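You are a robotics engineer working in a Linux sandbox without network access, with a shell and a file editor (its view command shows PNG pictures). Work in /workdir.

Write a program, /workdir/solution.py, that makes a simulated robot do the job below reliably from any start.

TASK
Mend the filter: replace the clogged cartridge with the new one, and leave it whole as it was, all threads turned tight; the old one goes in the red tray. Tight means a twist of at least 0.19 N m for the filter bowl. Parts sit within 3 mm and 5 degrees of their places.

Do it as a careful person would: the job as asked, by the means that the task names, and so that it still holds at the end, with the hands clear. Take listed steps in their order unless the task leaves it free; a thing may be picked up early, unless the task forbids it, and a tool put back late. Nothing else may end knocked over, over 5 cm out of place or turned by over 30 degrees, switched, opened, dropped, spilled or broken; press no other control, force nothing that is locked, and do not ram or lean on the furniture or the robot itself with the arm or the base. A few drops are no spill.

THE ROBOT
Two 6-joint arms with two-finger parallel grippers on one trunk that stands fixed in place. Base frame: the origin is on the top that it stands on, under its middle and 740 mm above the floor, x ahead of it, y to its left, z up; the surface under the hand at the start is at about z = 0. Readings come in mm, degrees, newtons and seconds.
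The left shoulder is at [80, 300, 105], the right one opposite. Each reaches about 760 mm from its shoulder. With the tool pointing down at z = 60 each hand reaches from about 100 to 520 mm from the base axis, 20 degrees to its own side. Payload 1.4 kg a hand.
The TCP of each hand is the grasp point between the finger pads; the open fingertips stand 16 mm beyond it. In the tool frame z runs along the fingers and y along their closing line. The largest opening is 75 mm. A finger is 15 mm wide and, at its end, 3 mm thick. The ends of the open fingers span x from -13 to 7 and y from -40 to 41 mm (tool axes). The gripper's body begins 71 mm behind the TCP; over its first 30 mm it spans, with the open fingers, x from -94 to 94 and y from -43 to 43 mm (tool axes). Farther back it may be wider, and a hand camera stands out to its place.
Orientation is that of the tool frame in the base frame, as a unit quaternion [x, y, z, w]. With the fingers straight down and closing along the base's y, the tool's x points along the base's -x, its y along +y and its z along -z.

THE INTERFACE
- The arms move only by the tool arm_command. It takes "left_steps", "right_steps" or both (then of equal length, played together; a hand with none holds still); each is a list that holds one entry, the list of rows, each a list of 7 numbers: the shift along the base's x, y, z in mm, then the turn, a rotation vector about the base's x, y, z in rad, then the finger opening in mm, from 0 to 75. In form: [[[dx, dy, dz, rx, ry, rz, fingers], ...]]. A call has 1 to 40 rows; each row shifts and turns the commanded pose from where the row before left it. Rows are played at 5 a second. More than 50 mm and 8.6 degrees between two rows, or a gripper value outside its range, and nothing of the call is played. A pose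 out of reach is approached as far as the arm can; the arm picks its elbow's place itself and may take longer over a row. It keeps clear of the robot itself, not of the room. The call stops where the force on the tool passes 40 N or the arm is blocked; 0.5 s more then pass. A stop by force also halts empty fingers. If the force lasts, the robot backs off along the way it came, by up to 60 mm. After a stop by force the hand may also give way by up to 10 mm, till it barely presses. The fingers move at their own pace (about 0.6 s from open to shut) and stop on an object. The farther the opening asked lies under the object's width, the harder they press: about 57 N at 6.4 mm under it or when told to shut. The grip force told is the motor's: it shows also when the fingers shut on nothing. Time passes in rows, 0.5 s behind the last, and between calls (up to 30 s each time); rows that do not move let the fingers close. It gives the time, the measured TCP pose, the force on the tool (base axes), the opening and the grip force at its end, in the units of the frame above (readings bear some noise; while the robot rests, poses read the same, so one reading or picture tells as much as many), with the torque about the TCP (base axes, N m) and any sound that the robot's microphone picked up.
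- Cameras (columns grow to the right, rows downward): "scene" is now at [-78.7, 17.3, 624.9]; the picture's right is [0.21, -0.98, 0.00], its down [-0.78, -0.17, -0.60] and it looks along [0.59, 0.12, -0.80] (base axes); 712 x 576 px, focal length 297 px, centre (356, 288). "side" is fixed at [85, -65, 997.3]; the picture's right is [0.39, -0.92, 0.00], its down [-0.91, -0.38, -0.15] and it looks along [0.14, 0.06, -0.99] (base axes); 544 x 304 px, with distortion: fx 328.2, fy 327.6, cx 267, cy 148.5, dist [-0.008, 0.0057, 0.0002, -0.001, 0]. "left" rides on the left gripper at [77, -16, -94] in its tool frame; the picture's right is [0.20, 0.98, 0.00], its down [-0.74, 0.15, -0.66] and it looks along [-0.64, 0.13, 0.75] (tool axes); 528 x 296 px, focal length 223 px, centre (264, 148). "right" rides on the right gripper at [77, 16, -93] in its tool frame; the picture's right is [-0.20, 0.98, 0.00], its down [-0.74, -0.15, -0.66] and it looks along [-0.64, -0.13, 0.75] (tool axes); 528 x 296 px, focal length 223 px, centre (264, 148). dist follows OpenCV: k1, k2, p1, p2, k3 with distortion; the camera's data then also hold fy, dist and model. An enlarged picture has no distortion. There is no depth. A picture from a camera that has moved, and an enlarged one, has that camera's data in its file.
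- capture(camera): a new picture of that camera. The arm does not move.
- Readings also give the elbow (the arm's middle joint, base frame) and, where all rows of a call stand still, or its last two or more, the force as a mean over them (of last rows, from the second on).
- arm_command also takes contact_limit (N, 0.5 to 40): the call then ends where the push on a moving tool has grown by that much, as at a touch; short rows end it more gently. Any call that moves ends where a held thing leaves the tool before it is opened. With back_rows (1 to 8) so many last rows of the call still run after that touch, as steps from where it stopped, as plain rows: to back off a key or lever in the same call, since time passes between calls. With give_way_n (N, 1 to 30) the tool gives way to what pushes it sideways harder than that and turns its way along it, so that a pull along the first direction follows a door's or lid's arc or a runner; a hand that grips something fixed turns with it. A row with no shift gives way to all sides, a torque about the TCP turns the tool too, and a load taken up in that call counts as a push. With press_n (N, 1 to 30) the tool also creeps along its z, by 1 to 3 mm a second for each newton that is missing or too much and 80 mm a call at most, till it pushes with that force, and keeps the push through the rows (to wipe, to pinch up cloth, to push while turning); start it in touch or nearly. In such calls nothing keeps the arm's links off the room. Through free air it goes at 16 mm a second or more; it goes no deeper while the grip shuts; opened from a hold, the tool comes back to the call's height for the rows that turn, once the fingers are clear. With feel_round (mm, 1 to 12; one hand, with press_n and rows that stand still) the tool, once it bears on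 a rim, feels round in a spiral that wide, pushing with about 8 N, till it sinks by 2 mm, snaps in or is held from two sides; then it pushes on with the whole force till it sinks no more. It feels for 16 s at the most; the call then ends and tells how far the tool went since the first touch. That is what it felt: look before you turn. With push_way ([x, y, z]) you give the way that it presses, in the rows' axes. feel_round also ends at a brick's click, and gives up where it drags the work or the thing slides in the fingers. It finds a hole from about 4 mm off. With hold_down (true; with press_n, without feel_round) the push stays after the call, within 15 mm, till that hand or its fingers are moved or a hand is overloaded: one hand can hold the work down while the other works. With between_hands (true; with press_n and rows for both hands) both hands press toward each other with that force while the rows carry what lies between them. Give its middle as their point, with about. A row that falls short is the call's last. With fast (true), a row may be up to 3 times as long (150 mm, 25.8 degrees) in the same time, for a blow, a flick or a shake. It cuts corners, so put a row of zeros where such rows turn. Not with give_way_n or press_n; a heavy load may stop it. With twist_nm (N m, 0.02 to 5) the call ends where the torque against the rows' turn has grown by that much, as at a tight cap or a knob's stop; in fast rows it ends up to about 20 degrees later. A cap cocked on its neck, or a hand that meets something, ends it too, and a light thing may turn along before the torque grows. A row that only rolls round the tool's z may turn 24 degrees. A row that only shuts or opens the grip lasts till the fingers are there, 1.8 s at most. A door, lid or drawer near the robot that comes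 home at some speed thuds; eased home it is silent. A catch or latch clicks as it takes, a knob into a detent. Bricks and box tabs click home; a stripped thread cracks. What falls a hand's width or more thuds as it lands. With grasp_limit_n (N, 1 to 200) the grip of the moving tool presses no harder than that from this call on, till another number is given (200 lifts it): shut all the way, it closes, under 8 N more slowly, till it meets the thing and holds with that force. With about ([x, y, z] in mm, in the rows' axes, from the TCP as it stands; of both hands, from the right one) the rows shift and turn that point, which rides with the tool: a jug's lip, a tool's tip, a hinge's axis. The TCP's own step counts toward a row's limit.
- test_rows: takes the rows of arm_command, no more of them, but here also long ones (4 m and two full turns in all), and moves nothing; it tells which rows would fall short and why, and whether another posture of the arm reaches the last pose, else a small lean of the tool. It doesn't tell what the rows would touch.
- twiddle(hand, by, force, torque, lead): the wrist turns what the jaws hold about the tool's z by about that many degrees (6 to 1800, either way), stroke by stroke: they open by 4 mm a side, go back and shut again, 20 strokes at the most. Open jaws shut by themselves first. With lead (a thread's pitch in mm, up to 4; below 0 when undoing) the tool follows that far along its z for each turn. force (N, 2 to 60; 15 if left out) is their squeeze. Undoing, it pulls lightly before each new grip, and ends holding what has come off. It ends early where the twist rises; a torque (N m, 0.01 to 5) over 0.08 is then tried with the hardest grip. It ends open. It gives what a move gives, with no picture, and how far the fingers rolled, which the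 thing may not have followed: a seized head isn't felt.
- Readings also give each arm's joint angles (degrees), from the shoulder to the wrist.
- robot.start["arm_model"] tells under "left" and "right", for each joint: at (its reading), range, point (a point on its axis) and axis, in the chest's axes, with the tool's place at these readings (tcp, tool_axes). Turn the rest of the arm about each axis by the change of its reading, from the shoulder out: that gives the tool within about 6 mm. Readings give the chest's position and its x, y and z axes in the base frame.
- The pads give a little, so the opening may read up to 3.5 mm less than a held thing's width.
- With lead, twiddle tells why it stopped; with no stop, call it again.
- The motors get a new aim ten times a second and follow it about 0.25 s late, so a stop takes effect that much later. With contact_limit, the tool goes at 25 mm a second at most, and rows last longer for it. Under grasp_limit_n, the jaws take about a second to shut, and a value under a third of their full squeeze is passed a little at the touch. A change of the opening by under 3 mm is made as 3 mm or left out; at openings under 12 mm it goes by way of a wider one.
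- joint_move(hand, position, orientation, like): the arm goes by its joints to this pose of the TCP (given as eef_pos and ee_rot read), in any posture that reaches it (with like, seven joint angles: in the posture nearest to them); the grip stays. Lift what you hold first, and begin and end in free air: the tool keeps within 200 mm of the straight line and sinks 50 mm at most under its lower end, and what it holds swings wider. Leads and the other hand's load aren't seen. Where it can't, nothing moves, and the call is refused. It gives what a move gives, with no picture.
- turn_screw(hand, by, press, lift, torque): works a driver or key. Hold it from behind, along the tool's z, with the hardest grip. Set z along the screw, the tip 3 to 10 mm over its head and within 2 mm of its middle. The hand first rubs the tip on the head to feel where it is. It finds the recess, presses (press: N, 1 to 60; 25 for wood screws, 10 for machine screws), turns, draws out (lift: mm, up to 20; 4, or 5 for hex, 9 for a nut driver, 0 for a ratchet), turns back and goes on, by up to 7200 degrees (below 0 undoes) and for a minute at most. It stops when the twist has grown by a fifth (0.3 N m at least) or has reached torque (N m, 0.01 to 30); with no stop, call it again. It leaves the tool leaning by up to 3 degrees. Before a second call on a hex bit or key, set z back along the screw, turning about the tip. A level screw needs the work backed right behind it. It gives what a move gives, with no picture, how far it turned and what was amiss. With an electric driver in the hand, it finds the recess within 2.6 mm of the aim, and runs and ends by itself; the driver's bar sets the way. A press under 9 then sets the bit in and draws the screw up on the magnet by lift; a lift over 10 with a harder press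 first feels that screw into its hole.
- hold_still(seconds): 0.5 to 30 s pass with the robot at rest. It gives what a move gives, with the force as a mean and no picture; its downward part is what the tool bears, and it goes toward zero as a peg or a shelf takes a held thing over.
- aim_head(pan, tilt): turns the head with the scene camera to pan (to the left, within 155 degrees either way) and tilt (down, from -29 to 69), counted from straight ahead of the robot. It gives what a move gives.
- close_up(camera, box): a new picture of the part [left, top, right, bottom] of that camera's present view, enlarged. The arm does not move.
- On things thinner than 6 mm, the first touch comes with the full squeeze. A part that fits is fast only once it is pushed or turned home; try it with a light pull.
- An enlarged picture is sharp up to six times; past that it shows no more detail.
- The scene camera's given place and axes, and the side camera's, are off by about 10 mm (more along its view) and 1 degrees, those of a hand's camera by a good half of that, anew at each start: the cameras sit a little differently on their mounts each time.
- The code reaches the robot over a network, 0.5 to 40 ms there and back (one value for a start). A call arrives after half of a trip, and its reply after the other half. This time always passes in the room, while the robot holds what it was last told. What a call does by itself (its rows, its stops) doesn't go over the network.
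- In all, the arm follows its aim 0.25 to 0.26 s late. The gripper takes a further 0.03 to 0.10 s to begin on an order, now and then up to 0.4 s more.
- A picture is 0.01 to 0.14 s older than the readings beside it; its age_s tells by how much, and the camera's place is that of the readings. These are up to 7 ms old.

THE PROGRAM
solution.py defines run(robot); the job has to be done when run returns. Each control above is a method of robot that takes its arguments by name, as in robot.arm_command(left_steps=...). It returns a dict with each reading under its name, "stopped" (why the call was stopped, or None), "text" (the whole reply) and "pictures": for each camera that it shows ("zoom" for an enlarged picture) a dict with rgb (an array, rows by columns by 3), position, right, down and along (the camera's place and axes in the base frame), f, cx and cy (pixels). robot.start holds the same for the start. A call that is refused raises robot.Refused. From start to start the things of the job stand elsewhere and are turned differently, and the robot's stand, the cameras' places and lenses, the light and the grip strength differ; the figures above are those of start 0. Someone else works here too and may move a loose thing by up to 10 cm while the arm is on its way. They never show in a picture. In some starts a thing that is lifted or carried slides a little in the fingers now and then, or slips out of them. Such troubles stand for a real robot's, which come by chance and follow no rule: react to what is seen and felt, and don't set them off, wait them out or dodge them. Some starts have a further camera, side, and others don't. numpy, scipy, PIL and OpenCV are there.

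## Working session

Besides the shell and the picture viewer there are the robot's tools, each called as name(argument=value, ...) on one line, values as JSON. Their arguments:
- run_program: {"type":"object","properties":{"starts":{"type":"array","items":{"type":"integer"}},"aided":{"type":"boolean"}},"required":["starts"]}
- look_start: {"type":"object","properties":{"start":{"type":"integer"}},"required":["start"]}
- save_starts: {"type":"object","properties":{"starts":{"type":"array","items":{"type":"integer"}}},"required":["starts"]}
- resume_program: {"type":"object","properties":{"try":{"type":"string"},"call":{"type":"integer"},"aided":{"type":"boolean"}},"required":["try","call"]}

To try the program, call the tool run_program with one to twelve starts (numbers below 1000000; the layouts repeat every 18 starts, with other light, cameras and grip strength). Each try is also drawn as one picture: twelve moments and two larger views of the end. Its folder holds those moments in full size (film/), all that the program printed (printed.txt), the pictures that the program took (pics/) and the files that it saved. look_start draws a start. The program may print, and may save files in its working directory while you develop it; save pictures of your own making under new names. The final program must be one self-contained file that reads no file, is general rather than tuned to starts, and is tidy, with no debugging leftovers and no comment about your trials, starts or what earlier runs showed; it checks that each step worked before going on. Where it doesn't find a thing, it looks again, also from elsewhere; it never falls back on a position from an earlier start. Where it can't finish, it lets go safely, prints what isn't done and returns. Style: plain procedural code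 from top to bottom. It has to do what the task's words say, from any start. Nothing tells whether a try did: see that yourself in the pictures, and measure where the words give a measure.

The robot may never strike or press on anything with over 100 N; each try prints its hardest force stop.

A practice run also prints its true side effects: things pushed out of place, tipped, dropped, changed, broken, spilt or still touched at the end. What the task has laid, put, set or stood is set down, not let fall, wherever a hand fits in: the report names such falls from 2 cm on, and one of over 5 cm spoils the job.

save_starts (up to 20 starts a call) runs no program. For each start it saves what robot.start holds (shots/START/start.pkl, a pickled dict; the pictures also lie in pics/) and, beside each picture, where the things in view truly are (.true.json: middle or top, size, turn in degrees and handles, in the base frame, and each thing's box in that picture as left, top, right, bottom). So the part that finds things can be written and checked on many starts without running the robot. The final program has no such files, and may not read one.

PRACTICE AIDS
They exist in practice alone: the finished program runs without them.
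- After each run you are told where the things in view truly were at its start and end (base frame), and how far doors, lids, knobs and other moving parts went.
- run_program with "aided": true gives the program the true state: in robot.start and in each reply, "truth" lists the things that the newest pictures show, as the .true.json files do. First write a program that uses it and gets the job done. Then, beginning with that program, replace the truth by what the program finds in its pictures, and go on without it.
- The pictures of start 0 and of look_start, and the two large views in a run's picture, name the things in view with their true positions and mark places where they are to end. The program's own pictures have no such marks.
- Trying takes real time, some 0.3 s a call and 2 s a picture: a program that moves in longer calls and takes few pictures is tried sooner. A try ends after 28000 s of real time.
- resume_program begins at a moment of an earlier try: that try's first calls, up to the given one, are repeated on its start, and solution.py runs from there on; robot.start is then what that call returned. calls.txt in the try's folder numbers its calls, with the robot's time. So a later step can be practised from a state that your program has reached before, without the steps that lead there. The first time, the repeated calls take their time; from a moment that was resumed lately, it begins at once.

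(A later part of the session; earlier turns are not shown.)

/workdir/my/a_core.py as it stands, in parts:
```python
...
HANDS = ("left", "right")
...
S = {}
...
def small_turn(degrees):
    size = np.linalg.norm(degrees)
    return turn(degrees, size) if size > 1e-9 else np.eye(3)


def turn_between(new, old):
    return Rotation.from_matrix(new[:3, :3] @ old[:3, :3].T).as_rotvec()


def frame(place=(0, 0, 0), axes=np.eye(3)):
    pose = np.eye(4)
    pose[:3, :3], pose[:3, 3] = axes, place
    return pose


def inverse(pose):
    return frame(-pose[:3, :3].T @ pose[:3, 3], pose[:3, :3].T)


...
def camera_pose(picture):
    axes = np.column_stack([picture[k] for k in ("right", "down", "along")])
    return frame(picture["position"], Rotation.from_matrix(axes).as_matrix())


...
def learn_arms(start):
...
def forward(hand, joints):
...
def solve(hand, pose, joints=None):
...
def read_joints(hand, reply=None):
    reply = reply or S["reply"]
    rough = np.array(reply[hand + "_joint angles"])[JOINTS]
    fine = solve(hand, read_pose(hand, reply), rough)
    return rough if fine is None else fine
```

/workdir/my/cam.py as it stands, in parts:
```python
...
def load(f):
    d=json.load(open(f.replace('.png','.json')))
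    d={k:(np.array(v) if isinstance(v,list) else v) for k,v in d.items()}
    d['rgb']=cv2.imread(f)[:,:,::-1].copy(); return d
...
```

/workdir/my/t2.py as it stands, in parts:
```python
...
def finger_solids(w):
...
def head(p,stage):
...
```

```bash
cd /workdir; cat my/b_fit.py; cat my/t2.py; cat my/dev.py; cat my/mont.py; cat my/last.sh
```

```text
def ring(radius, z, count=48):
    angles = np.linspace(0, 2 * np.pi, count, endpoint=False)
    return np.column_stack([radius * np.cos(angles), radius * np.sin(angles), np.full(count, float(z))])


def lathe(*profile):
    return np.vstack([ring(radius, z) for radius, z in profile])


def box(xs, ys, zs):
    return np.array([(x, y, z) for x in xs for y in ys for z in zs], float)


def solid(name, points, cue=None, layer=0):
    return dict(name=name, points=np.asarray(points, float), cue=cue, layer=layer)


def project(picture, points):
    return points[:, :2] / np.maximum(points[:, 2:], 1) * picture["f"] + (picture["cx"] - 0.5, picture["cy"] - 0.5)


def cue_image(picture, cue, blur):
    store = picture.setdefault("cues", {})
    if (cue, blur) not in store:
        red, green, blue = cv2.split(cv2.GaussianBlur(picture["rgb"].astype(np.float32), (0, 0), blur))
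        total = red + green + blue + 30
        warmth = (red - blue) / total
        store[cue, blur] = {
            "warm": lambda: warmth,
            "cool": lambda: -warmth,
            "red": lambda: (red - green) / total,
            "dark": lambda: -0.15 * np.log(total) - 0.5 * np.abs(warmth),
            "white": lambda: 0.05 * np.log(total) - np.abs(warmth),
        }[cue]()
    return store[cue, blur]


def sample(image, places):
    flat = places.astype(np.float32).reshape(places.shape[0], -1, 2)
    return cv2.remap(image, flat, None, cv2.INTER_LINEAR, borderMode=cv2.BORDER_REPLICATE).reshape(places.shape[:-1])


def corners(groups):
    return np.vstack([carry(pose, np.vstack([s["points"] for s in solids])) for pose, solids in groups])


def outline(picture, groups, gap):
    solids = [s for _, members in groups for s in members]
    points = corners(groups)
    pixels = project(picture, points)
    size = np.array(picture["rgb"].shape[1::-1])
    hulls, first = [], 0
    for s in solids:
        index = first + np.flatnonzero(points[first:first + len(s["points"]), 2] > 15)
        first += len(s["points"])
        if len(index) >= 3:
            index = index[cv2.convexHull(pixels[index].astype(np.float32), returnPoints=False)[:, 0]]
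            side = pixels[np.roll(index, -1)] - pixels[index]
            length = np.linalg.norm(side, axis=1) + 1e-9
            hulls.append((s, index, length, side[:, ::-1] * (1, -1) / length[:, None]))
    found = []
    for s, index, length, normal in hulls:
        if s["cue"] is None:
            continue
        ends = np.cumsum(length)
        along = np.arange(2.0, min(ends[-1], 1e5), 4.0)
        k = np.searchsorted(ends, along)
        a, b, part = index[k], np.roll(index, -1)[k], 1 - (ends[k] - along) / length[k]
        place = pixels[a] + part[:, None] * (pixels[b] - pixels[a])
        keep = np.flatnonzero(((place > 3) & (place < size - 4)).all(axis=1))
        for other, its_index, _, its_normal in hulls:
            if other is not s and other["layer"] >= s["layer"] and len(keep):
                outside = (place[keep] @ its_normal.T - (pixels[its_index] * its_normal).sum(axis=1)).max(axis=1)
                keep = keep[outside > (gap if other["layer"] > s["layer"] else -0.3)]
        part = part * points[a, 2] / (part * points[a, 2] + (1 - part) * points[b, 2])
        found += [(s["name"], s["cue"], a[i], b[i], part[i], place[i], normal[k[i]]) for i in keep]
    return dict(zip(("name", "cue", "a", "b", "part", "place", "normal"), map(np.array, zip(*found))))


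def edge_offsets(picture, line, reach):
    steps = np.arange(-reach - 1.5, reach + 1.6, 0.5)
    place, normal = line["place"], line["normal"]
    grid = (place[:, None, None] + steps[None, :, None, None] * normal[:, None, None]
            + np.array([-1.3, 0, 1.3])[None, None, :, None] * (normal[:, ::-1] * (1, -1))[:, None, None])
    profile = np.zeros((len(place), len(steps)))
    for cue in set(line["cue"]):
        mine = line["cue"] == cue
        profile[mine] = sample(cue_image(picture, cue, 0.7), grid[mine]).mean(axis=2)
    drop, steps = profile[:, :-4] - profile[:, 4:], steps[2:-2]
    peaks = (drop[:, 1:-1] >= drop[:, :-2]) & (drop[:, 1:-1] >= drop[:, 2:])
    merit = peaks * np.minimum(drop[:, 1:-1], 0.1 + 0.2 * drop[:, 1:-1]) * np.exp(-0.5 * (steps[1:-1] / reach) ** 2)
    best = merit.argmax(axis=1) + 1
    before, top, after = (drop[np.arange(len(place)), best + k] for k in (-1, 0, 1))
    fine = np.clip(0.25 * (after - before) / np.maximum(2 * top - before - after, 1e-6), -0.25, 0.25)
    return steps[best] + fine, np.clip((top - 0.01) / 0.03, 0, 1) * (merit.max(axis=1) > 0)


def best_shift(picture, line, reach):
    steps = np.arange(-reach, reach + 1, 2.0)
    shifts = np.stack(np.meshgrid(steps, steps), axis=-1).reshape(-1, 2)
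    score = np.zeros(len(shifts))
    for cue in set(line["cue"]):
        mine = line["cue"] == cue
        image, normal = cue_image(picture, cue, 2.0), 4 * line["normal"][mine][:, None]
        grid = line["place"][mine][:, None] + shifts
        score += np.clip(sample(image, grid - normal) - sample(image, grid + normal), -0.12, 0.12).sum(axis=0)
    return shifts[np.argmax(score * (1 - 0.1 * (shifts ** 2).sum(axis=1) / reach ** 2))]


def fit(picture, scene, prior, spread, hunt=0, reaches=(9, 6, 4, 3, 2, 2), begin=None):
    x, certainty = np.array(prior if begin is None else begin, float), np.linalg.inv(spread)
    match, after = {}, spread
    for reach in ([0] if hunt else []) + list(reaches):
        groups = scene(x)
        line = outline(picture, groups, 2 + 0.5 * (reach or 8))
        if not line:
            return x, spread, {}
        if reach:
            offset, trust = edge_offsets(picture, line, reach)
        else:
            offset, trust = line["normal"] @ best_shift(picture, line, hunt), np.full(len(line["a"]), 0.05)

        def across(points):
            a, b = points[line["a"]], points[line["b"]]
            return (project(picture, a + line["part"][:, None] * (b - a)) * line["normal"]).sum(axis=1)

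        base = across(corners(groups))
        slope = np.column_stack([(across(corners(scene(x + 0.02 * unit))) - base) / 0.02 for unit in np.eye(len(x))])
        step = np.zeros(len(x))
        for _ in range(5):
            weight = 0.4 * trust / (1 + ((offset - slope @ step) / (0.3 * (reach or 99))) ** 2)
            after = np.linalg.inv(slope.T @ (weight[:, None] * slope) + certainty)
            step = after @ (slope.T @ (weight * offset) + certainty @ (prior - x))
        x = x + step
        good = (trust > 0.3) & (np.abs(offset - slope @ step) < 1.2)
        match = {name: (int(good[line["name"] == name].sum()), int((line["name"] == name).sum()))
                 for name in map(str, set(line["name"]))}
    return x, after, match
for f in ('a_core','b_fit','dev'): exec(open(f'/workdir/my/{f}.py').read())
def finger_solids(w):
    tip=[(6.1,0,16),(-4.5,0,16),(6.1,2.5,16),(-4.5,2.5,16)]
    middle=[(6.4,0.9,-10.8),(6.4,7.2,-10.8),(-16.7,0,2.3)]
    base=[(6.3,2.9,-43),(6.3,20.8,-43),(-57.8,2.8,-43)]
    root=[(7,2.9,-42),(7,21,-42),(-57,2.8,-42),(7,25,-55),(7,22,-75),(-70,22,-75),(-70,3,-75),(20,3,-75)]
    out=[solid('palm',box((-70,18),(-60,60),(-85,-71)),None,9)]
    for side in (-1,1):
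        for name,pts,cue,layer in (('finger',tip+middle,'dark',8),('finger',middle+base,'dark',8),('root',root,None,9)):
            out.append(solid(name,(np.array(pts)+(0,w/2,0))*(1,side,1),cue,layer))
    return out
N=['platez','r','top','fillet','portr','portz','portend','brassr','brassend','boardx','capr','ringr','ringz','neckr','neckin','hx','hy']
P0=np.array([21,33,56,3,13,38,47,10,74,45,20,28,57,23,19.5,50,80.])
def head(p,stage):
    pz,r,top,fil,pr,poz,pe,br,be,bx,cr,rr,rz,nr,ni,hx,hy=p
    edge=np.vstack([box((bx-130,bx+130),np.linspace(-300,300,13),(0,12)),box(np.linspace(bx-130,bx+130,7),(-300,300),(0,12))])
    o=[solid('board',edge,'warm',0),solid('plate',np.vstack([box((-hx,hx),(-hy,hy),(12,pz-1)),box((1-hx,hx-1),(1-hy,hy-1),(pz,))]),'cool',1),
       solid('body',lathe((r,pz),(r,top-fil),(r-.3*fil,top-.3*fil),(r-fil,top)),'cool',2),solid('tray',box((-55,75),(140,270),(12,42)),None,1)]
    for sx in (-1,1):
        for sy in (-1,1):
            o+=[solid('block',box((50,61),(56,75),(12,24))*(sx,sy,1),None,2),solid('block',box((26,44),(80,91),(12,24))*(sx,sy,1),None,2)]
        ly=lambda *pr_:lathe(*pr_)[:,[0,2,1]]*(1,sx,1)+(0,0,poz)
        o+=[solid('port',ly((pr,25),(pr,pe)),'cool',2),solid('nut',ly((14,pe),(14,pe+10)),None,3),solid('brass',ly((br,pe+10),(br,be)),'warm',2)]
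    if stage=='whole': o+=[solid('bowl',lathe((28,57),(28,138)),None,3),solid('cap',lathe((cr,118),(cr,133),(cr-1,134)),'warm',4)]
    if stage=='capped': o+=[solid('neck',lathe((23,57),(23,72)),None,3),solid('c',lathe((16,57),(16,118)),None,3),solid('cap',lathe((cr,118),(cr,133),(cr-1,134)),'warm',4)]
    if stage=='empty': o+=[solid('neck',lathe((nr,57),(nr,72)),None,4),solid('seal',ring(rr,rz),'warm',3)]
    return o
if __name__=='__main__':
  G=[]
  for d in sorted(glob.glob('runs/010_*')):
    st,L=pickle.load(open(d+'/data.pkl','rb')); C=np.array([t for t in st['truth'] if t['name']=='filter head'][0]['centre'])*[1,1,0]
    G+=[(st,c,r,p,C,'whole',t) for c,t,r,p in L if t[0]=='v']
  C=np.array([250,0,0.])
  G+=[(st,None,None,loadpic('runs/'+f),C,s,f) for f,s in [('002_start0/pics/002_zoom.png','whole'),('002_start0/pics/004_zoom.png','whole'),('009_start0/pics/204_zoom.png','empty'),('009_start0/pics/189_zoom.png','empty'),('009_start0/pics/193_zoom.png','empty'),('009_start0/pics/196_left.png','empty'),('008_start0/pics/156_zoom.png','capped'),('008_start0/pics/158_right.png','capped')]]
  n=len(P0); p=P0.copy(); ims=[]
  for rnd in range(2):
    Pp=np.eye(n)*1.5**2; Pp[-1,-1]=Pp[-2,-2]=.05**2
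    for gi,(st,h,r,pic,C,stage,t) in enumerate(G):
        cam=camera_pose(pic); ex=[]
        if h:
            S['reply']=st; learn_arms(st); M=S[h]['mount']; F=finger_solids(75)
            o=fit(st['pictures'][h],lambda x:[(inverse(M@frame(x)),F)],np.zeros(3),np.eye(3)*30,hunt=14)[0]
            ex=[(inverse(M@frame(o)),[dict(s,cue=None) for s in F])]
        sc=lambda x:[(inverse(cam@frame(x[n:n+3],small_turn(x[n+3:])))@frame(C),head(x[:n],stage))]+ex
        Cv=np.zeros((n+6,n+6)); Cv[:n,:n]=Pp; Cv[n:,n:]=np.diag([12,12,12,3,3,3])**2
        o=fit(pic,lambda y:sc(np.r_[p,y]),np.zeros(6),Cv[n:,n:],hunt=int(min(36*pic['f']/223,110 if h is None else 60)),reaches=(14,9,6,4,3))[0]
        x,Cv,m=fit(pic,sc,np.r_[p,np.zeros(6)],Cv,reaches=(3,2),begin=np.r_[p,o])
        q=sum(v[0] for v in m.values())/sum(v[1] for v in m.values())
        if q>.55: p=x[:n]; Pp=Cv[:n,:n]+np.eye(n)*.01**2
        if rnd==1:
            if q<.7: print(gi,h,t,round(q,2),x[n:],m)
            if gi in (0,4,6,25,40,len(G)-8,len(G)-6,len(G)-5,len(G)-1): ims.append(draw(pic,sc(x),1.2 if pic['rgb'].shape[1]<600 else .89)[:400])
    print(dict(zip(N,p.round(1).tolist())))
  mont(ims,'my/m.png',3)
import sys,pickle,glob,json,time,os
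sys.path.insert(0,'/workdir/my')
from mont import mont
def draw(pic,groups,scale=2,gap=2,crop=None):
    im=cv2.resize(np.ascontiguousarray(pic['rgb'][:,:,::-1]),None,fx=scale,fy=scale,interpolation=cv2.INTER_CUBIC)
    line=outline(pic,groups,gap)
    if line:
        off,tr=edge_offsets(pic,line,2)
        for p,o,t in zip(line['place'],off,tr):
            c=(0,255,0) if t>.3 and abs(o)<1.2 else (255,0,255)
            cv2.circle(im,tuple(int(v) for v in ((p+.5)*scale-.5)*8),8,c,-1,cv2.LINE_AA,3)
    return im
def loadpic(f):
    d=json.load(open(f.replace('.png','.json')))
    d={k:(np.array(v) if isinstance(v,list) else v) for k,v in d.items()}
    d['rgb']=cv2.imread(f)[:,:,::-1].copy(); return d
np.set_printoptions(precision=2,suppress=True,linewidth=220)
import sys, cv2, numpy as np
def mont(files, out, cols=3, w=None):
    ims=[cv2.imread(f) if isinstance(f,str) else f for f in files]
    if w: ims=[cv2.resize(i,(w,int(i.shape[0]*w/i.shape[1])),interpolation=cv2.INTER_AREA if w<i.shape[1] else cv2.INTER_CUBIC) for i in ims]
    H=max(i.shape[0] for i in ims); W=max(i.shape[1] for i in ims)
    rows=(len(ims)+cols-1)//cols
    M=np.zeros((rows*H,cols*W,3),np.uint8)
    for k,i in enumerate(ims):
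        M[k//cols*H:k//cols*H+i.shape[0], k%cols*W:k%cols*W+i.shape[1]]=i
    cv2.imwrite(out,M)
if __name__=='__main__':
    mont(sys.argv[4:], sys.argv[1], int(sys.argv[2]), int(sys.argv[3]) or None)
#!/bin/bash
ls -dt /workdir/runs/* | head -${1:-1} | tail -1
```

```bash
cd /workdir; cat solution.py; cat my/base0.py; ls runs; ls shots | head -50
```

```text
import cv2
import numpy as np
from scipy.spatial.transform import Rotation

HANDS = ("left", "right")
UP = np.array([0.0, 0.0, 1.0])
JOINTS = [0, 1, 3, 4, 5, 6]

S = {}


class Trouble(Exception):
    """A step did not work."""


def turn(axis, degrees):
    x, y, z = axis
    k = np.array([[0, -z, y], [z, 0, -x], [-y, x, 0.0]]) / np.sqrt(x * x + y * y + z * z)
    a = np.radians(degrees)
    return np.eye(3) + np.sin(a) * k + (1 - np.cos(a)) * k @ k


def small_turn(degrees):
    size = np.linalg.norm(degrees)
    return turn(degrees, size) if size > 1e-9 else np.eye(3)


def turn_between(new, old):
    return Rotation.from_matrix(new[:3, :3] @ old[:3, :3].T).as_rotvec()


def frame(place=(0, 0, 0), axes=np.eye(3)):
    pose = np.eye(4)
    pose[:3, :3], pose[:3, 3] = axes, place
    return pose


def inverse(pose):
    return frame(-pose[:3, :3].T @ pose[:3, 3], pose[:3, :3].T)


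def carry(pose, points):
    return np.asarray(points, float) @ pose[:3, :3].T + pose[:3, 3]


def tool_axes(heading, lean=0.0):
    return turn(UP, heading) @ turn((0, 1, 0), -lean) @ np.diag([-1.0, 1.0, -1.0])


def camera_pose(picture):
    axes = np.column_stack([picture[k] for k in ("right", "down", "along")])
    return frame(picture["position"], Rotation.from_matrix(axes).as_matrix())


def read_pose(hand, reply=None):
    reply = reply or S["reply"]
    return frame(reply[hand + "_eef_pos"], Rotation.from_quat(reply[hand + "_ee_rot"]).as_matrix())


def learn_arms(start):
    chest = frame(start["chest position"], np.array(start["chest axes"]).T)
    for hand in HANDS:
        model = start["arm_model"][hand]
        axes = np.array(model["axis"])[JOINTS] @ chest[:3, :3].T
        tool = frame(model["tcp"], Rotation.from_matrix(np.array(model["tool_axes"]).T).as_matrix())
        S[hand] = dict(
            at=np.array(model["at"])[JOINTS], range=np.array(model["range"])[JOINTS],
            points=carry(chest, np.array(model["point"])[JOINTS]),
            axes=axes / np.linalg.norm(axes, axis=1, keepdims=True), tool=chest @ tool,
            mount=inverse(read_pose(hand, start)) @ camera_pose(start["pictures"][hand]),
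            aim=read_pose(hand, start), opening=75.0, holds=None)


def forward(hand, joints):
    arm = S[hand]
    pose, points, axes = np.eye(4), [], []
    for point, axis, angle in zip(arm["points"], arm["axes"], joints - arm["at"]):
        points.append(pose[:3, :3] @ point + pose[:3, 3])
        axes.append(pose[:3, :3] @ axis)
        rotation = turn(axis, angle)
        pose = pose @ frame(point - rotation @ point, rotation)
    return pose @ arm["tool"], np.array(points), np.array(axes)


def solve(hand, pose, joints=None):
    if joints is None:
        joints = S[hand]["at"].copy()
        joints[0] += (bearing(hand, pose[:3, 3]) - bearing(hand, S[hand]["tool"][:3, 3])) * S[hand]["axes"][0, 2]
    for _ in range(40):
        now, points, axes = forward(hand, joints)
        miss = np.r_[pose[:3, 3] - now[:3, 3], 200 * turn_between(pose, now)]
        if np.abs(miss).max() < 0.01:
            return joints
        slope = np.vstack([np.cross(axes, now[:3, 3] - points).T, 200 * axes.T])
        step = np.degrees(np.linalg.solve(slope.T @ slope + 4 * np.eye(6), slope.T @ miss))
        joints = joints + step / max(1, np.abs(step).max() / 20)
    return None


def margin(hand, joints):
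    if joints is None:
        return -99.0
    limits = S[hand]["range"]
    return min((joints - limits[:, 0]).min(), (limits[:, 1] - joints).min())


def bearing(hand, place):
    way = np.asarray(place)[:2] - S[hand]["points"][0, :2]
    return np.degrees(np.arctan2(way[1], way[0]))


def read_joints(hand, reply=None):
    reply = reply or S["reply"]
    rough = np.array(reply[hand + "_joint angles"])[JOINTS]
    fine = solve(hand, read_pose(hand, reply), rough)
    return rough if fine is None else fine
import pickle
LOG=[]
def goq(robot,h,pose,w=75):
    q1=solve(h,pose); 
    if margin(h,q1)<1: return False
    q0=solve(h,S[h]['aim'],read_joints(h))
    n=int(max(np.abs(q1-q0).max()/4,2))
    rows=[];prev=S[h]['aim']
    for k in range(1,n+1):
        T=forward(h,q0+(q1-q0)*k/n)[0]; rows.append([*map(float,T[:3,3]-prev[:3,3]),*map(float,turn_between(T,prev)),w]); prev=T
    S['reply']=robot.arm_command(**{h+'_steps':[rows+[[0]*6+[w]]*2]}); S[h]['aim']=prev
    return True
def shot(robot,cam,tag,box=None):
    r=robot.close_up(camera=cam,box=box) if box else robot.capture(camera=cam)
    LOG.append((cam,tag,{k:v for k,v in S['reply'].items() if k not in('pictures','truth')},r['pictures']['zoom' if box else cam]))
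def run(robot):
    S['reply']=robot.start; learn_arms(robot.start)
    C=np.array([t for t in robot.start['truth'] if t['name']=='filter head'][0]['centre'])*[1,1,0]
    for h in HANDS:
        sg=1 if h=='left' else -1
        home=frame([260,280*sg,200],tool_axes(0,20)); goq(robot,h,home)
        a=bearing(h,C)
        for k,(roll,back,z,lean) in enumerate([(0,90,185,10),(0,130,160,28),(45,70,185,12),(-45,70,185,12),(0,10,185,22),(0,75,120,5),(0,85,125,48),(0,130,160,28)]):
            for l in range(lean,lean+21,4):
                if goq(robot,h,frame(C+turn(UP,a+roll)@[-back,0,z],tool_axes(a+roll,l))): shot(robot,h,f'v{k}'); break
        goq(robot,h,home)
        T=frame(C+[30,200*sg,130],tool_axes(sg*-70,0))
        if h=='left': T=frame(C+[105,130,110],tool_axes(-75,0))
        for l in range(0,40,4):
            T[:3,:3]=tool_axes(sg*-75,l)
            if margin(h,solve(h,T))>1: break
        for w in (75,50,25) if C[1]==0 else (75,):
            goq(robot,h,T,w); shot(robot,h,f'w{w}',[120,80,410,243])
        goq(robot,h,home)
    pickle.dump((robot.start,LOG),open('data.pkl','wb'))
import numpy as np, pickle, time
from scipy.spatial.transform import Rotation as Ro
np.set_printoptions(precision=1,suppress=True,linewidth=200)
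DOWN=np.diag([-1.,1,-1])
def rz(a): return Ro.from_euler('z',a,degrees=True).as_matrix()
def ry(a): return Ro.from_euler('y',a,degrees=True).as_matrix()
def down(yaw,pitch=0): return rz(yaw)@ry(-pitch)@DOWN
class G: pass
g=G(); g.log=[]
def say(*a): print(*a,file=g.out,flush=True)
def note(r,tag=''):
    g.r=r
    g.log.append((tag,{k:v for k,v in r.items() if k!='pictures'}))
    return r
def pose(h): return np.array(g.r[h+'_eef_pos']),Ro.from_quat(g.r[h+'_ee_rot']).as_matrix()
def init(robot):
    g.out=open("out.txt","w"); g.robot=robot; note(robot.start)
    g.cmd={h:pose(h) for h in ('left','right')}; g.open={h:g.r[h+'_grip_width'] for h in ('left','right')}
def show(h,tag=''):
    r=g.r;p,R=pose(h)
    say(tag,'t',r['t'],'p',p,'err',p-g.cmd[h][0],np.degrees(Ro.from_matrix(R@g.cmd[h][1].T).as_rotvec()),'F',r[h+'_contact_force'],'T',r[h+'_wrist_torque'],'w',r[h+'_grip_width'],r[h+'_gripper_force'],'q',np.array(r[h+'_joint angles'])[[0,1,3,4,5,6]],r['stopped'] or '')
def go(h,p=None,R=None,w=None,step=30,deg=7,still=1,tag='',**kw):
    p0,R0=g.cmd[h]
    p=p0 if p is None else np.array(p,float); R=R0 if R is None else R
    if w is not None: g.open[h]=w
    rv=Ro.from_matrix(R@R0.T).as_rotvec()
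    n=max(1,int(np.ceil(max(np.linalg.norm(p-p0)/step,np.degrees(np.linalg.norm(rv))/deg))))
    rows=[[*((p-p0)/n),*(rv/n),g.open[h]]]*n+[[0]*6+[g.open[h]]]*still
    rows=[[float(x) for x in r] for r in rows]
    r=note(g.robot.arm_command(**{h+'_steps':[rows]},**kw),tag)
    g.cmd[h]=(p,R); show(h,tag)
    return r
def az(h,p): return np.degrees(np.arctan2(p[1]-(300 if h=='left' else -300),p[0]-60))
def done(): pickle.dump(g.log,open('log.pkl','wb'))
def tr(*names):
    t=g.r.get('truth') or []
    say('   truth',[(x['name'][:9],x['centre'],x['yaw'],x['tilt']) for x in t if x['name'] in ('filter bowl','centring cap','clogged cartridge','new cartridge','filter head') and (not names or x['name'].split()[0] in names or x['name'].split()[1] in names)])
def snap(h=None):
    if h: g.robot.capture(camera=h)
    r=g.robot.close_up(camera='scene',box=[325,250,465,380]); g.r['truth']=r.get('truth'); tr()
def tw(h,**kw):
    r=note(g.robot.twiddle(hand=h,**kw),'tw'); say('TW',kw,[l for l in r['text'].split('\n') if not l.startswith(('left','right_','chest','head'))],{k:v for k,v in r.items() if not k.startswith(('left','right_','chest','head','text','truth','pic'))}); show(h); g.cmd[h]=pose(h); g.open[h]=r[h+'_grip_width']
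002_start0
004_start0
005_start0
006_start0
007_start0
008_start0
009_start0
010_start1
010_start10
010_start2
010_start7
0
1
10
1001
11
12
123456
13
14
15
16
17
18
19
2
20
2002
21
3
3003
31
39
4
4004
49
5
5005
57
6
60006
654321
67
7
70007
8
80008
9
900009
```

```bash
cd /workdir; python3 my/mont.py my/m.png 2 712 start0/pics/000_scene.png shots/3/pics/000_scene.png runs/009_start0/pics/204_zoom.png runs/009_start0/pics/196_left.png; ls shots/3/pics; cat shots/3/pics/000_scene.true.json | head -120
```

```text
000_left.json
000_left.png
000_left.true.json
000_right.json
000_right.png
000_right.true.json
000_scene.json
000_scene.png
000_scene.true.json
000_side.json
000_side.png
000_side.true.json
{"time_s": 0.0, "things": [{"name": "new cartridge", "centre": [155.0, -82.0, 15.0], "size": [32.0, 32.0, 70.0], "yaw": 83.0, "tilt": 90, "foot_top_z": [-4.0, 35.0], "box": [391, 310, 409, 346]}, {"name": "centring cap", "centre": [300.0, 0.0, 126.0], "size": [40.0, 40.0, 16.0], "yaw": -90.0, "tilt": 0, "foot_top_z": [118.0, 134.0], "box": [357, 230, 377, 250]}, {"name": "filter bowl", "centre": [300.0, 0.0, 98.0], "size": [56.0, 56.0, 82.0], "yaw": -90.0, "tilt": 0, "foot_top_z": [57.0, 138.0], "box": [353, 227, 380, 269]}, {"name": "clogged cartridge", "centre": [300.0, 0.0, 91.0], "size": [32.0, 32.0, 70.0], "yaw": -90.0, "tilt": 0, "foot_top_z": [56.0, 126.0], "box": [358, 248, 373, 263]}, {"name": "scrap tray", "top": [310.0, 205.0, 16.0], "size": [124.0, 124.0], "yaw": -90.0}, {"name": "teal t-shirt", "centre": [439.0, -408.0, 29.0], "corners": [[347.0, -415.0, 34.0], [466.0, -507.0, 4.0], [541.0, -375.0, 4.0], [421.0, -333.0, 47.0]], "top_z": 97.0, "own_corners": [[493.0, -392.0, 1.0], [481.0, -455.0, 1.0], [447.0, -508.0, 2.0], [394.0, -392.0, 1.0]], "lies_open": 0.21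, "neck": [444.0, -462.0, 27.0], "box": [495, 199, 561, 261]}, {"name": "red tray", "centre": [310.0, 205.0, 27.0], "size": [130.0, 130.0, 30.0], "yaw": -90.0, "tilt": 0, "foot_top_z": [12.0, 42.0], "box": [244, 232, 309, 285]}, {"name": "yellow t-shirt", "centre": [526.0, 456.0, 35.0], "corners": [[440.0, 398.0, 4.0], [573.0, 355.0, 10.0], [619.0, 496.0, 10.0], [444.0, 534.0, 8.0]], "top_z": 112.0, "own_corners": [[622.0, 470.0, 2.0], [535.0, 490.0, 2.0], [450.0, 523.0, 1.0], [565.0, 369.0, 1.0]], "lies_open": 0.22, "neck": [440.0, 406.0, 9.0], "box": [176, 153, 245, 222]}, {"name": "filter parts board", "centre": [345.0, 0.0, 12.0], "size": [600.0, 260.0, 24.0], "yaw": -90.0, "tilt": 0, "foot_top_z": [0.0, 24.0], "box": [231, 209, 496, 311]}, {"name": "filter head", "centre": [300.0, 0.0, 42.0], "size": [160.0, 100.0, 60.0], "yaw": -90.0, "tilt": 0, "foot_top_z": [12.0, 72.0], "box": [329, 249, 399, 290]}, {"name": "filter leaflet", "centre": [612.0, 9.0, 133.0], "size": [420.0, 193.0, 265.0], "yaw": -87.0, "tilt": 0, "foot_top_z": [0.0, 265.0], "box": [276, 70, 463, 207]}]}
```

View /workdir/my/m.png

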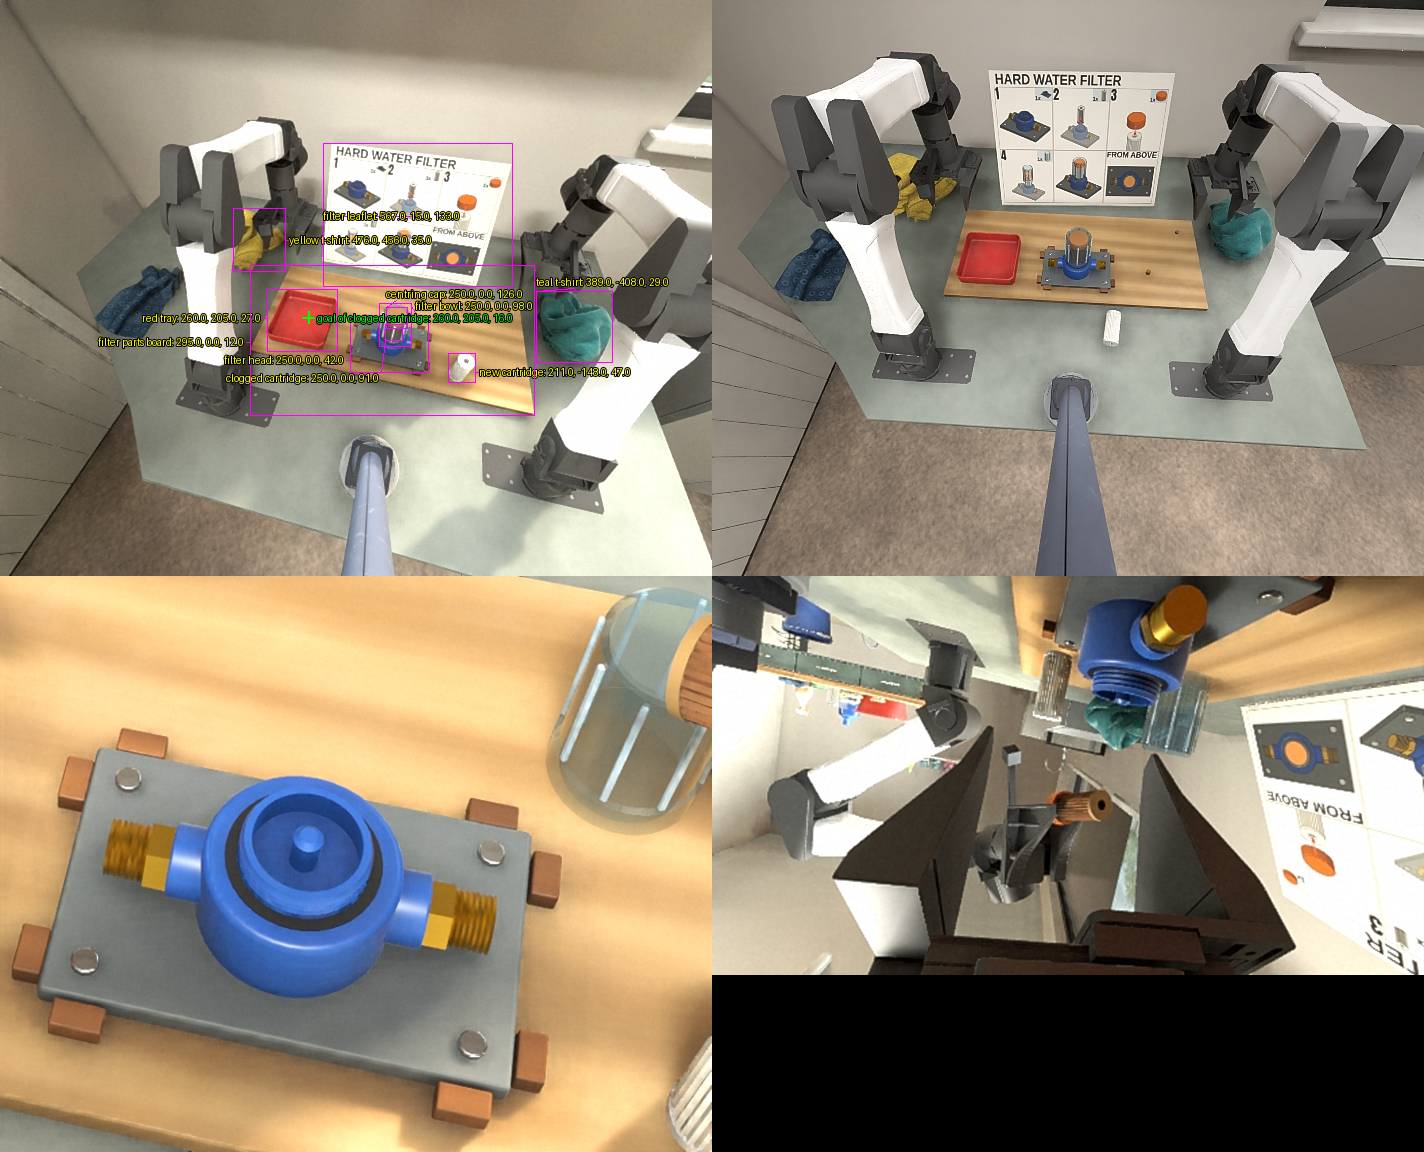

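```bash
cd /workdir; sed -i 's/^P0=.*/P0=np.array([20.6,33.9,55.8,2.8,12.6,37,47,9.2,67,44.5,20,26.3,55.5,23,19.5,50,80.])/' my/t2.py; time python3 my/t2.py
```

```text
{'platez': 20.7, 'r': 33.9, 'top': 55.6, 'fillet': 2.7, 'portr': 12.6, 'portz': 36.9, 'portend': 47.0, 'brassr': 9.5, 'brassend': 66.5, 'boardx': 44.1, 'capr': 20.0, 'ringr': 26.3, 'ringz': 55.6, 'neckr': 23.0, 'neckin': 19.5, 'hx': 49.9, 'hy': 80.1}
70 None 008_start0/pics/156_zoom.png 0.59 [ 1.51 -4.55  5.83  0.54  0.38 -1.25] {'plate': (155, 178), 'brass': (42, 46), 'cap': (29, 97), 'body': (76, 94), 'port': (24, 33), 'board': (43, 174)}
{'platez': 20.8, 'r': 33.9, 'top': 55.5, 'fillet': 2.5, 'portr': 12.6, 'portz': 36.9, 'portend': 47.0, 'brassr': 9.5, 'brassend': 66.4, 'boardx': 44.1, 'capr': 20.0, 'ringr': 26.2, 'ringz': 55.6, 'neckr': 23.0, 'neckin': 19.5, 'hx': 49.9, 'hy': 80.2}
real	0m15.645s
user	0m15.457s
sys	0m0.872s
```

View /workdir/my/m.png

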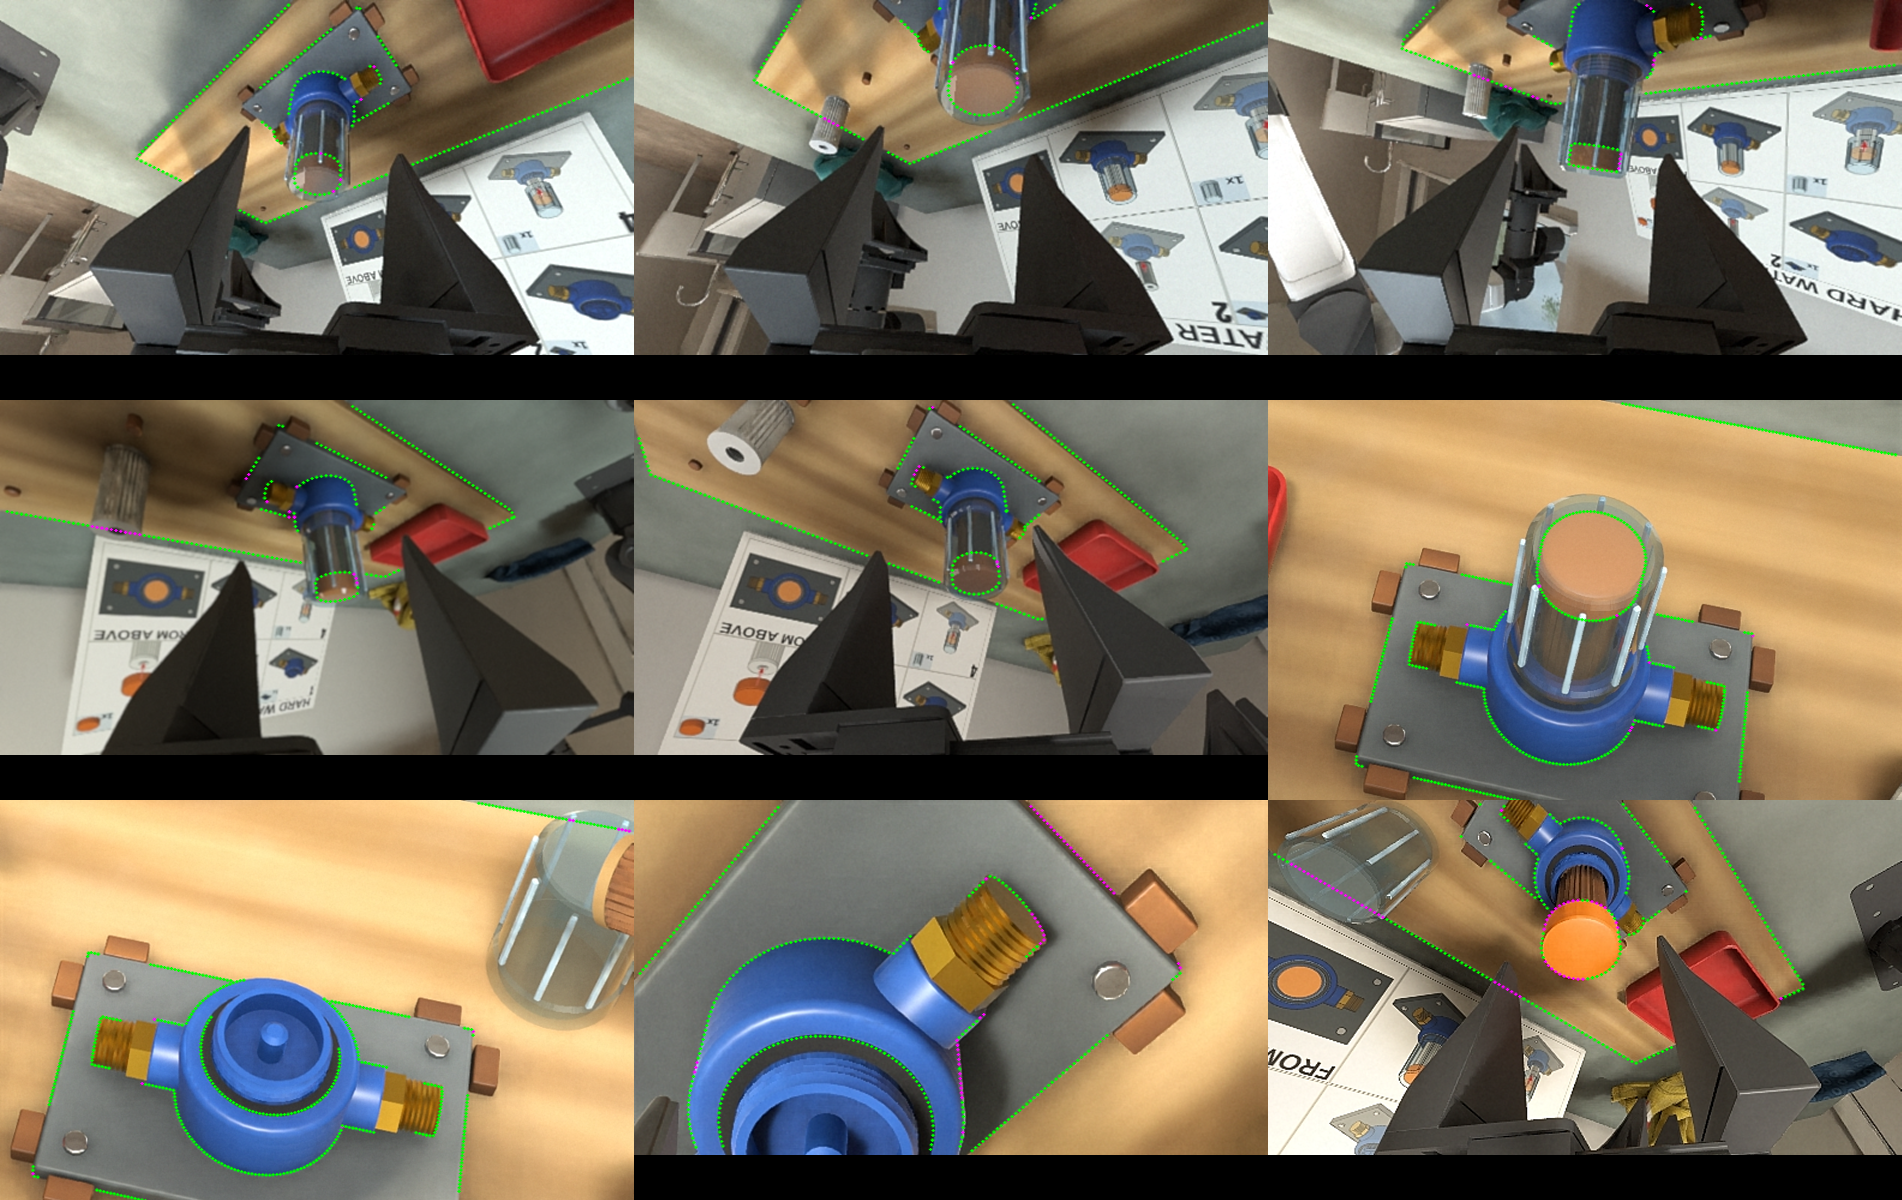

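```bash
cd /workdir; cat > my/t3.py <<'EOF'
import sys; sys.path.insert(0,'/workdir/my')
from t2 import *
from scipy.optimize import least_squares
P=np.array([20.8,33.9,55.6,2.6,12.6,37,47,9.5,66.5,44.5,20,26.2,55.6,23,19.5,50,80.])
OUT=[]
for d in sorted(glob.glob('runs/010_*')):
    st,L=pickle.load(open(d+'/data.pkl','rb')); C=np.array([t for t in st['truth'] if t['name']=='filter head'][0]['centre'])*[1,1,0]
    S['reply']=st; learn_arms(st)
    for h in HANDS:
        M=S[h]['mount']; F=finger_solids(75)
        o,Co,m=fit(st['pictures'][h],lambda x:[(inverse(M@frame(x[:3],small_turn(x[3:]))),F)],np.zeros(6),np.diag([5,5,7,.5,.5,.5])**2,hunt=14)
        V=[]
        for c,t,r,pic in L:
            if c!=h or t[0]!='v': continue
            cam=camera_pose(pic); ex=[(inverse(M@frame(o[:3],small_turn(o[3:]))),[dict(s,cue=None) for s in F])]
            x,Cx,m=fit(pic,lambda x:[(inverse(cam@frame(x[:3],small_turn(x[3:])))@frame(C),head(P,'whole'))]+ex,np.zeros(6),np.diag([12,12,12,3,3,3])**2,hunt=36,reaches=(14,9,6,4,3,2,2))
            V.append((t,read_joints(h,r),cam@frame(x[:3],small_turn(x[3:])),Cx,sum(v[0] for v in m.values())/sum(v[1] for v in m.values())))
        OUT.append((d,h,st,o,Co,V))
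pickle.dump(OUT,open('my/views.pkl','wb'))
EOF
python3 my/t3.py
cat > my/t4.py <<'EOF'
import sys; sys.path.insert(0,'/workdir/my')
from t2 import *
from scipy.optimize import least_squares
for d,h,st,o,Co,V in pickle.load(open('my/views.pkl','rb')):
    S['reply']=st; learn_arms(st); M=S[h]['mount']
    def res(p,raw=False):
        R=[]
        for t,q,cam,Cx,g in V:
            T=frame(p[12:15],small_turn(p[15:18]))@forward(h,q+p[:6])[0]@M@frame(p[6:9],small_turn(p[9:12]))
            D=inverse(T)@cam; e=np.r_[D[:3,3],np.degrees(Rotation.from_matrix(D[:3,:3]).as_rotvec())]
            if raw:
                Tt=T@inverse(M@frame(p[6:9],small_turn(p[9:12]))); Tc=cam@inverse(M@frame(p[6:9],small_turn(p[9:12])))
                R.append(np.r_[Tc[:3,3]-Tt[:3,3],np.degrees(turn_between(Tc,Tt)),Tc[:3,3]-forward(h,q)[0][:3,3],np.degrees(turn_between(Tc,forward(h,q)[0])),g]); continue
            R.append(np.linalg.solve(np.linalg.cholesky(Cx*2+np.diag([.5,.5,.5,.15,.15,.15])**2),e))
        if raw: return np.array(R)
        return np.r_[np.concatenate(R),p[:6]/3,np.linalg.solve(np.linalg.cholesky(Co*2),p[6:12]-o),p[12:18]/np.array([.1,.1,.1,.01,.01,.01])]
    r=least_squares(res,np.r_[np.zeros(6),o,np.zeros(6)],loss='soft_l1')
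    print(d,h,'dq',r.x[:6],'mount',r.x[6:12],'fing',o,'cost',round(r.cost,1))
    if '1' in d[-2:]: print(res(r.x,True))
    else: print('rms',np.sqrt((res(r.x,True)**2).mean(0)))
EOF
python3 my/t4.py
```

```text
runs/010_start1 left dq [ 1.79 -1.08  0.81 -2.26 -0.46  0.57] mount [-4.88  2.51 -4.42 -0.27  0.22  0.15] fing [-3.8   2.   -1.62  0.   -0.28 -0.16] cost 54.3
[[ -2.04  -0.06   0.35  -0.04  -0.     0.57  -7.4  -11.18   2.21  -2.37  -1.13  -0.75   0.98]
 [ -4.79   1.79   3.81   0.04  -0.53   0.2   -9.34  -8.4    6.76  -2.35  -1.55  -1.33   0.95]
 [ -1.08  -1.21  -2.25  -0.4    0.09   0.36  -8.74 -12.39   0.69  -2.93  -0.8   -0.94   0.96]
 [ -0.43  -0.19  -2.1    0.08  -0.17   0.33  -5.27 -12.79   0.71  -2.01  -1.52  -0.98   0.94]
 [  1.95   1.01  -1.48   0.24  -0.26   0.23  -5.51 -11.48   3.12  -2.14  -1.3   -1.23   0.95]
 [ -0.9    1.29  -1.76  -0.29  -0.03   0.44  -6.53 -10.46  -0.17  -2.61  -1.18  -0.84   0.97]
 [ -3.08   2.69   4.24   0.6   -1.04   0.33  -9.55  -7.35   9.89  -1.82  -2.01  -1.47   0.91]
 [ -4.58   1.73   3.82   0.09  -0.61   0.1   -9.13  -8.45   6.77  -2.32  -1.62  -1.44   0.95]]
runs/010_start1 right dq [ 2.74 -1.02  0.56 -2.57  1.95  0.1 ] mount [ 0.97 -0.54  8.33  0.08 -0.93 -0.01] fing [-1.1  -0.89  9.03  0.02 -0.01  0.01] cost 42.9
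[[-1.63  0.94  0.71  0.    0.21 -0.55 -3.72 12.37  3.56  1.25 -3.14  1.68  0.98]
 [-4.37 -0.85  2.92 -0.09 -0.5  -0.45 -5.21  9.21  7.56  1.3  -3.66  1.25  0.98]
 [ 0.49 -0.29 -1.25  0.09  0.06 -0.24 -1.37 12.92  2.82  0.9  -3.42  2.09  0.97]
 [-0.89  0.4  -0.88  0.39 -0.   -0.25 -6.22 12.39  2.73  2.05 -3.2   2.06  0.91]
 [ 1.11 -0.92 -1.07 -0.37 -0.19 -0.18 -4.23 12.63  4.9   0.98 -3.42  1.7   0.99]
 [-1.1  -0.72 -1.5   0.26 -0.06 -0.41 -3.51 11.67  0.83  1.48 -3.44  1.98  0.98]
 [-2.61 -2.71  2.12 -0.71 -1.16 -0.51 -6.02  7.45 10.14  0.95 -3.94  0.71  0.96]
 [-4.84 -0.37  2.92 -0.17 -0.61 -0.25 -5.59  9.7   7.63  1.22 -3.76  1.45  0.98]]
runs/010_start10 left dq [-1.8   0.55  0.61  2.29 -2.05 -1.18] mount [-0.45  2.49  2.9   0.34 -0.51 -0.22] fing [-1.43  1.66  3.99  0.13 -0.12 -0.28] cost 20.1
[[  1.76   0.24   0.15   0.06  -0.14   0.34   2.18  12.44  -5.04   2.29   3.05   0.67   0.91]
 [ -0.55   1.83   1.65   0.08   0.05  -0.08  -1.41  13.82  -7.     2.56   2.76  -0.25   0.87]
 [ -1.52   0.25   0.18  -0.05  -0.05   0.09   1.36  13.43  -7.16   2.98   2.79   0.38   0.99]
 [  0.4   -0.94   1.     0.2    0.24  -0.07   0.36  10.8   -5.54   1.71   3.5    0.23   0.95]
 [  0.52  -0.79  -0.67  -0.09   0.41   0.24   3.29  12.26  -9.     2.28   3.29   0.21   0.89]
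 [  0.85  -0.35  -0.54   0.29  -0.45   0.18   1.31  13.06  -4.85   2.47   2.84   0.7    0.9 ]
 [ -0.7    2.28   0.03  -0.28   0.29  -0.5    0.12  14.25 -12.89   2.55   2.31  -1.02   0.96]
 [  0.61   2.91   1.36  -0.01  -0.03   0.1   -0.2   14.87  -7.39   2.48   2.66  -0.08   0.86]]
runs/010_start10 right dq [ 0.48 -0.76  0.49 -0.41 -0.47  1.88] mount [-0.97 -2.23  3.74 -0.36 -0.36 -0.48] fing [-1.87 -2.49  6.7   0.01 -0.04 -0.57] cost 26.8
[[-0.49  0.04  0.81 -0.05  0.1  -0.54 -4.22  2.5   0.98  1.    0.21 -1.82  0.96]
 [-2.55 -2.37  2.84  0.04 -0.32  0.14 -5.67  0.24  2.47  1.43  0.17 -0.81  0.9 ]
 [ 1.33  0.01 -0.66  0.07  0.14 -0.13 -2.74  2.23 -0.    0.84  0.26 -1.43  0.91]
 [-1.47  0.62 -0.6   0.22 -0.04 -0.03 -4.83  3.11  0.23  1.43  0.02 -1.33  0.94]
 [ 0.69  1.02 -1.04 -0.18 -0.    0.09 -3.6   3.85  0.09  1.1   0.36 -0.99  0.94]
 [-0.64 -0.77 -1.1   0.08 -0.01 -0.16 -4.32  1.94 -0.77  1.03  0.   -1.5   0.93]
 [-2.08 -2.28  1.58 -0.12 -0.48 -0.03 -5.38  0.67  1.62  1.43  0.18 -0.71  0.84]
 [-2.38 -2.16  1.57 -0.05 -0.18 -0.11 -5.58  0.36  1.18  1.17  0.12 -1.25  0.92]]
runs/010_start2 left dq [-0.6   0.06  0.41  0.85 -0.27  0.88] mount [ 1.01  2.17  3.86 -0.49  0.29  0.14] fing [ 1.65  1.75  5.97 -0.22  0.02  0.21] cost 18.7
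rms [1.14 1.93 0.85 0.15 0.17 0.22 1.78 6.04 2.85 0.8  1.23 1.37 0.94]
runs/010_start2 right dq [ 2.79 -1.13  0.74 -1.75  4.07  3.87] mount [-0.31  1.87 -1.7  -0.4  -0.38 -0.87] fing [-0.82  1.47  0.99 -0.08 -0.1  -0.69] cost 35.3
rms [2.18 1.13 1.67 0.3  0.36 0.23 2.19 5.14 3.8  0.92 3.52 2.35 0.96]
runs/010_start7 left dq [-0.19  1.69 -0.75  2.04  1.59 -4.13] mount [ 8.09 -3.72 -6.77 -0.11 -0.18 -0.14] fing [ 7.35 -4.17 -5.19 -0.02  0.09 -0.16] cost 20.8
rms [0.64 1.13 1.62 0.09 0.14 0.33 4.49 8.7  4.68 4.05 0.66 3.28 0.95]
runs/010_start7 right dq [0.49 0.51 0.18 0.79 2.41 0.45] mount [ 1.99  0.17  9.97  0.68 -0.03 -0.03] fing [ 1.75 -1.04 11.32  0.31  0.09  0.08] cost 19.8
rms [0.96 1.02 0.89 0.11 0.23 0.28 2.   5.07 4.19 2.35 1.22 0.8  0.97]
```

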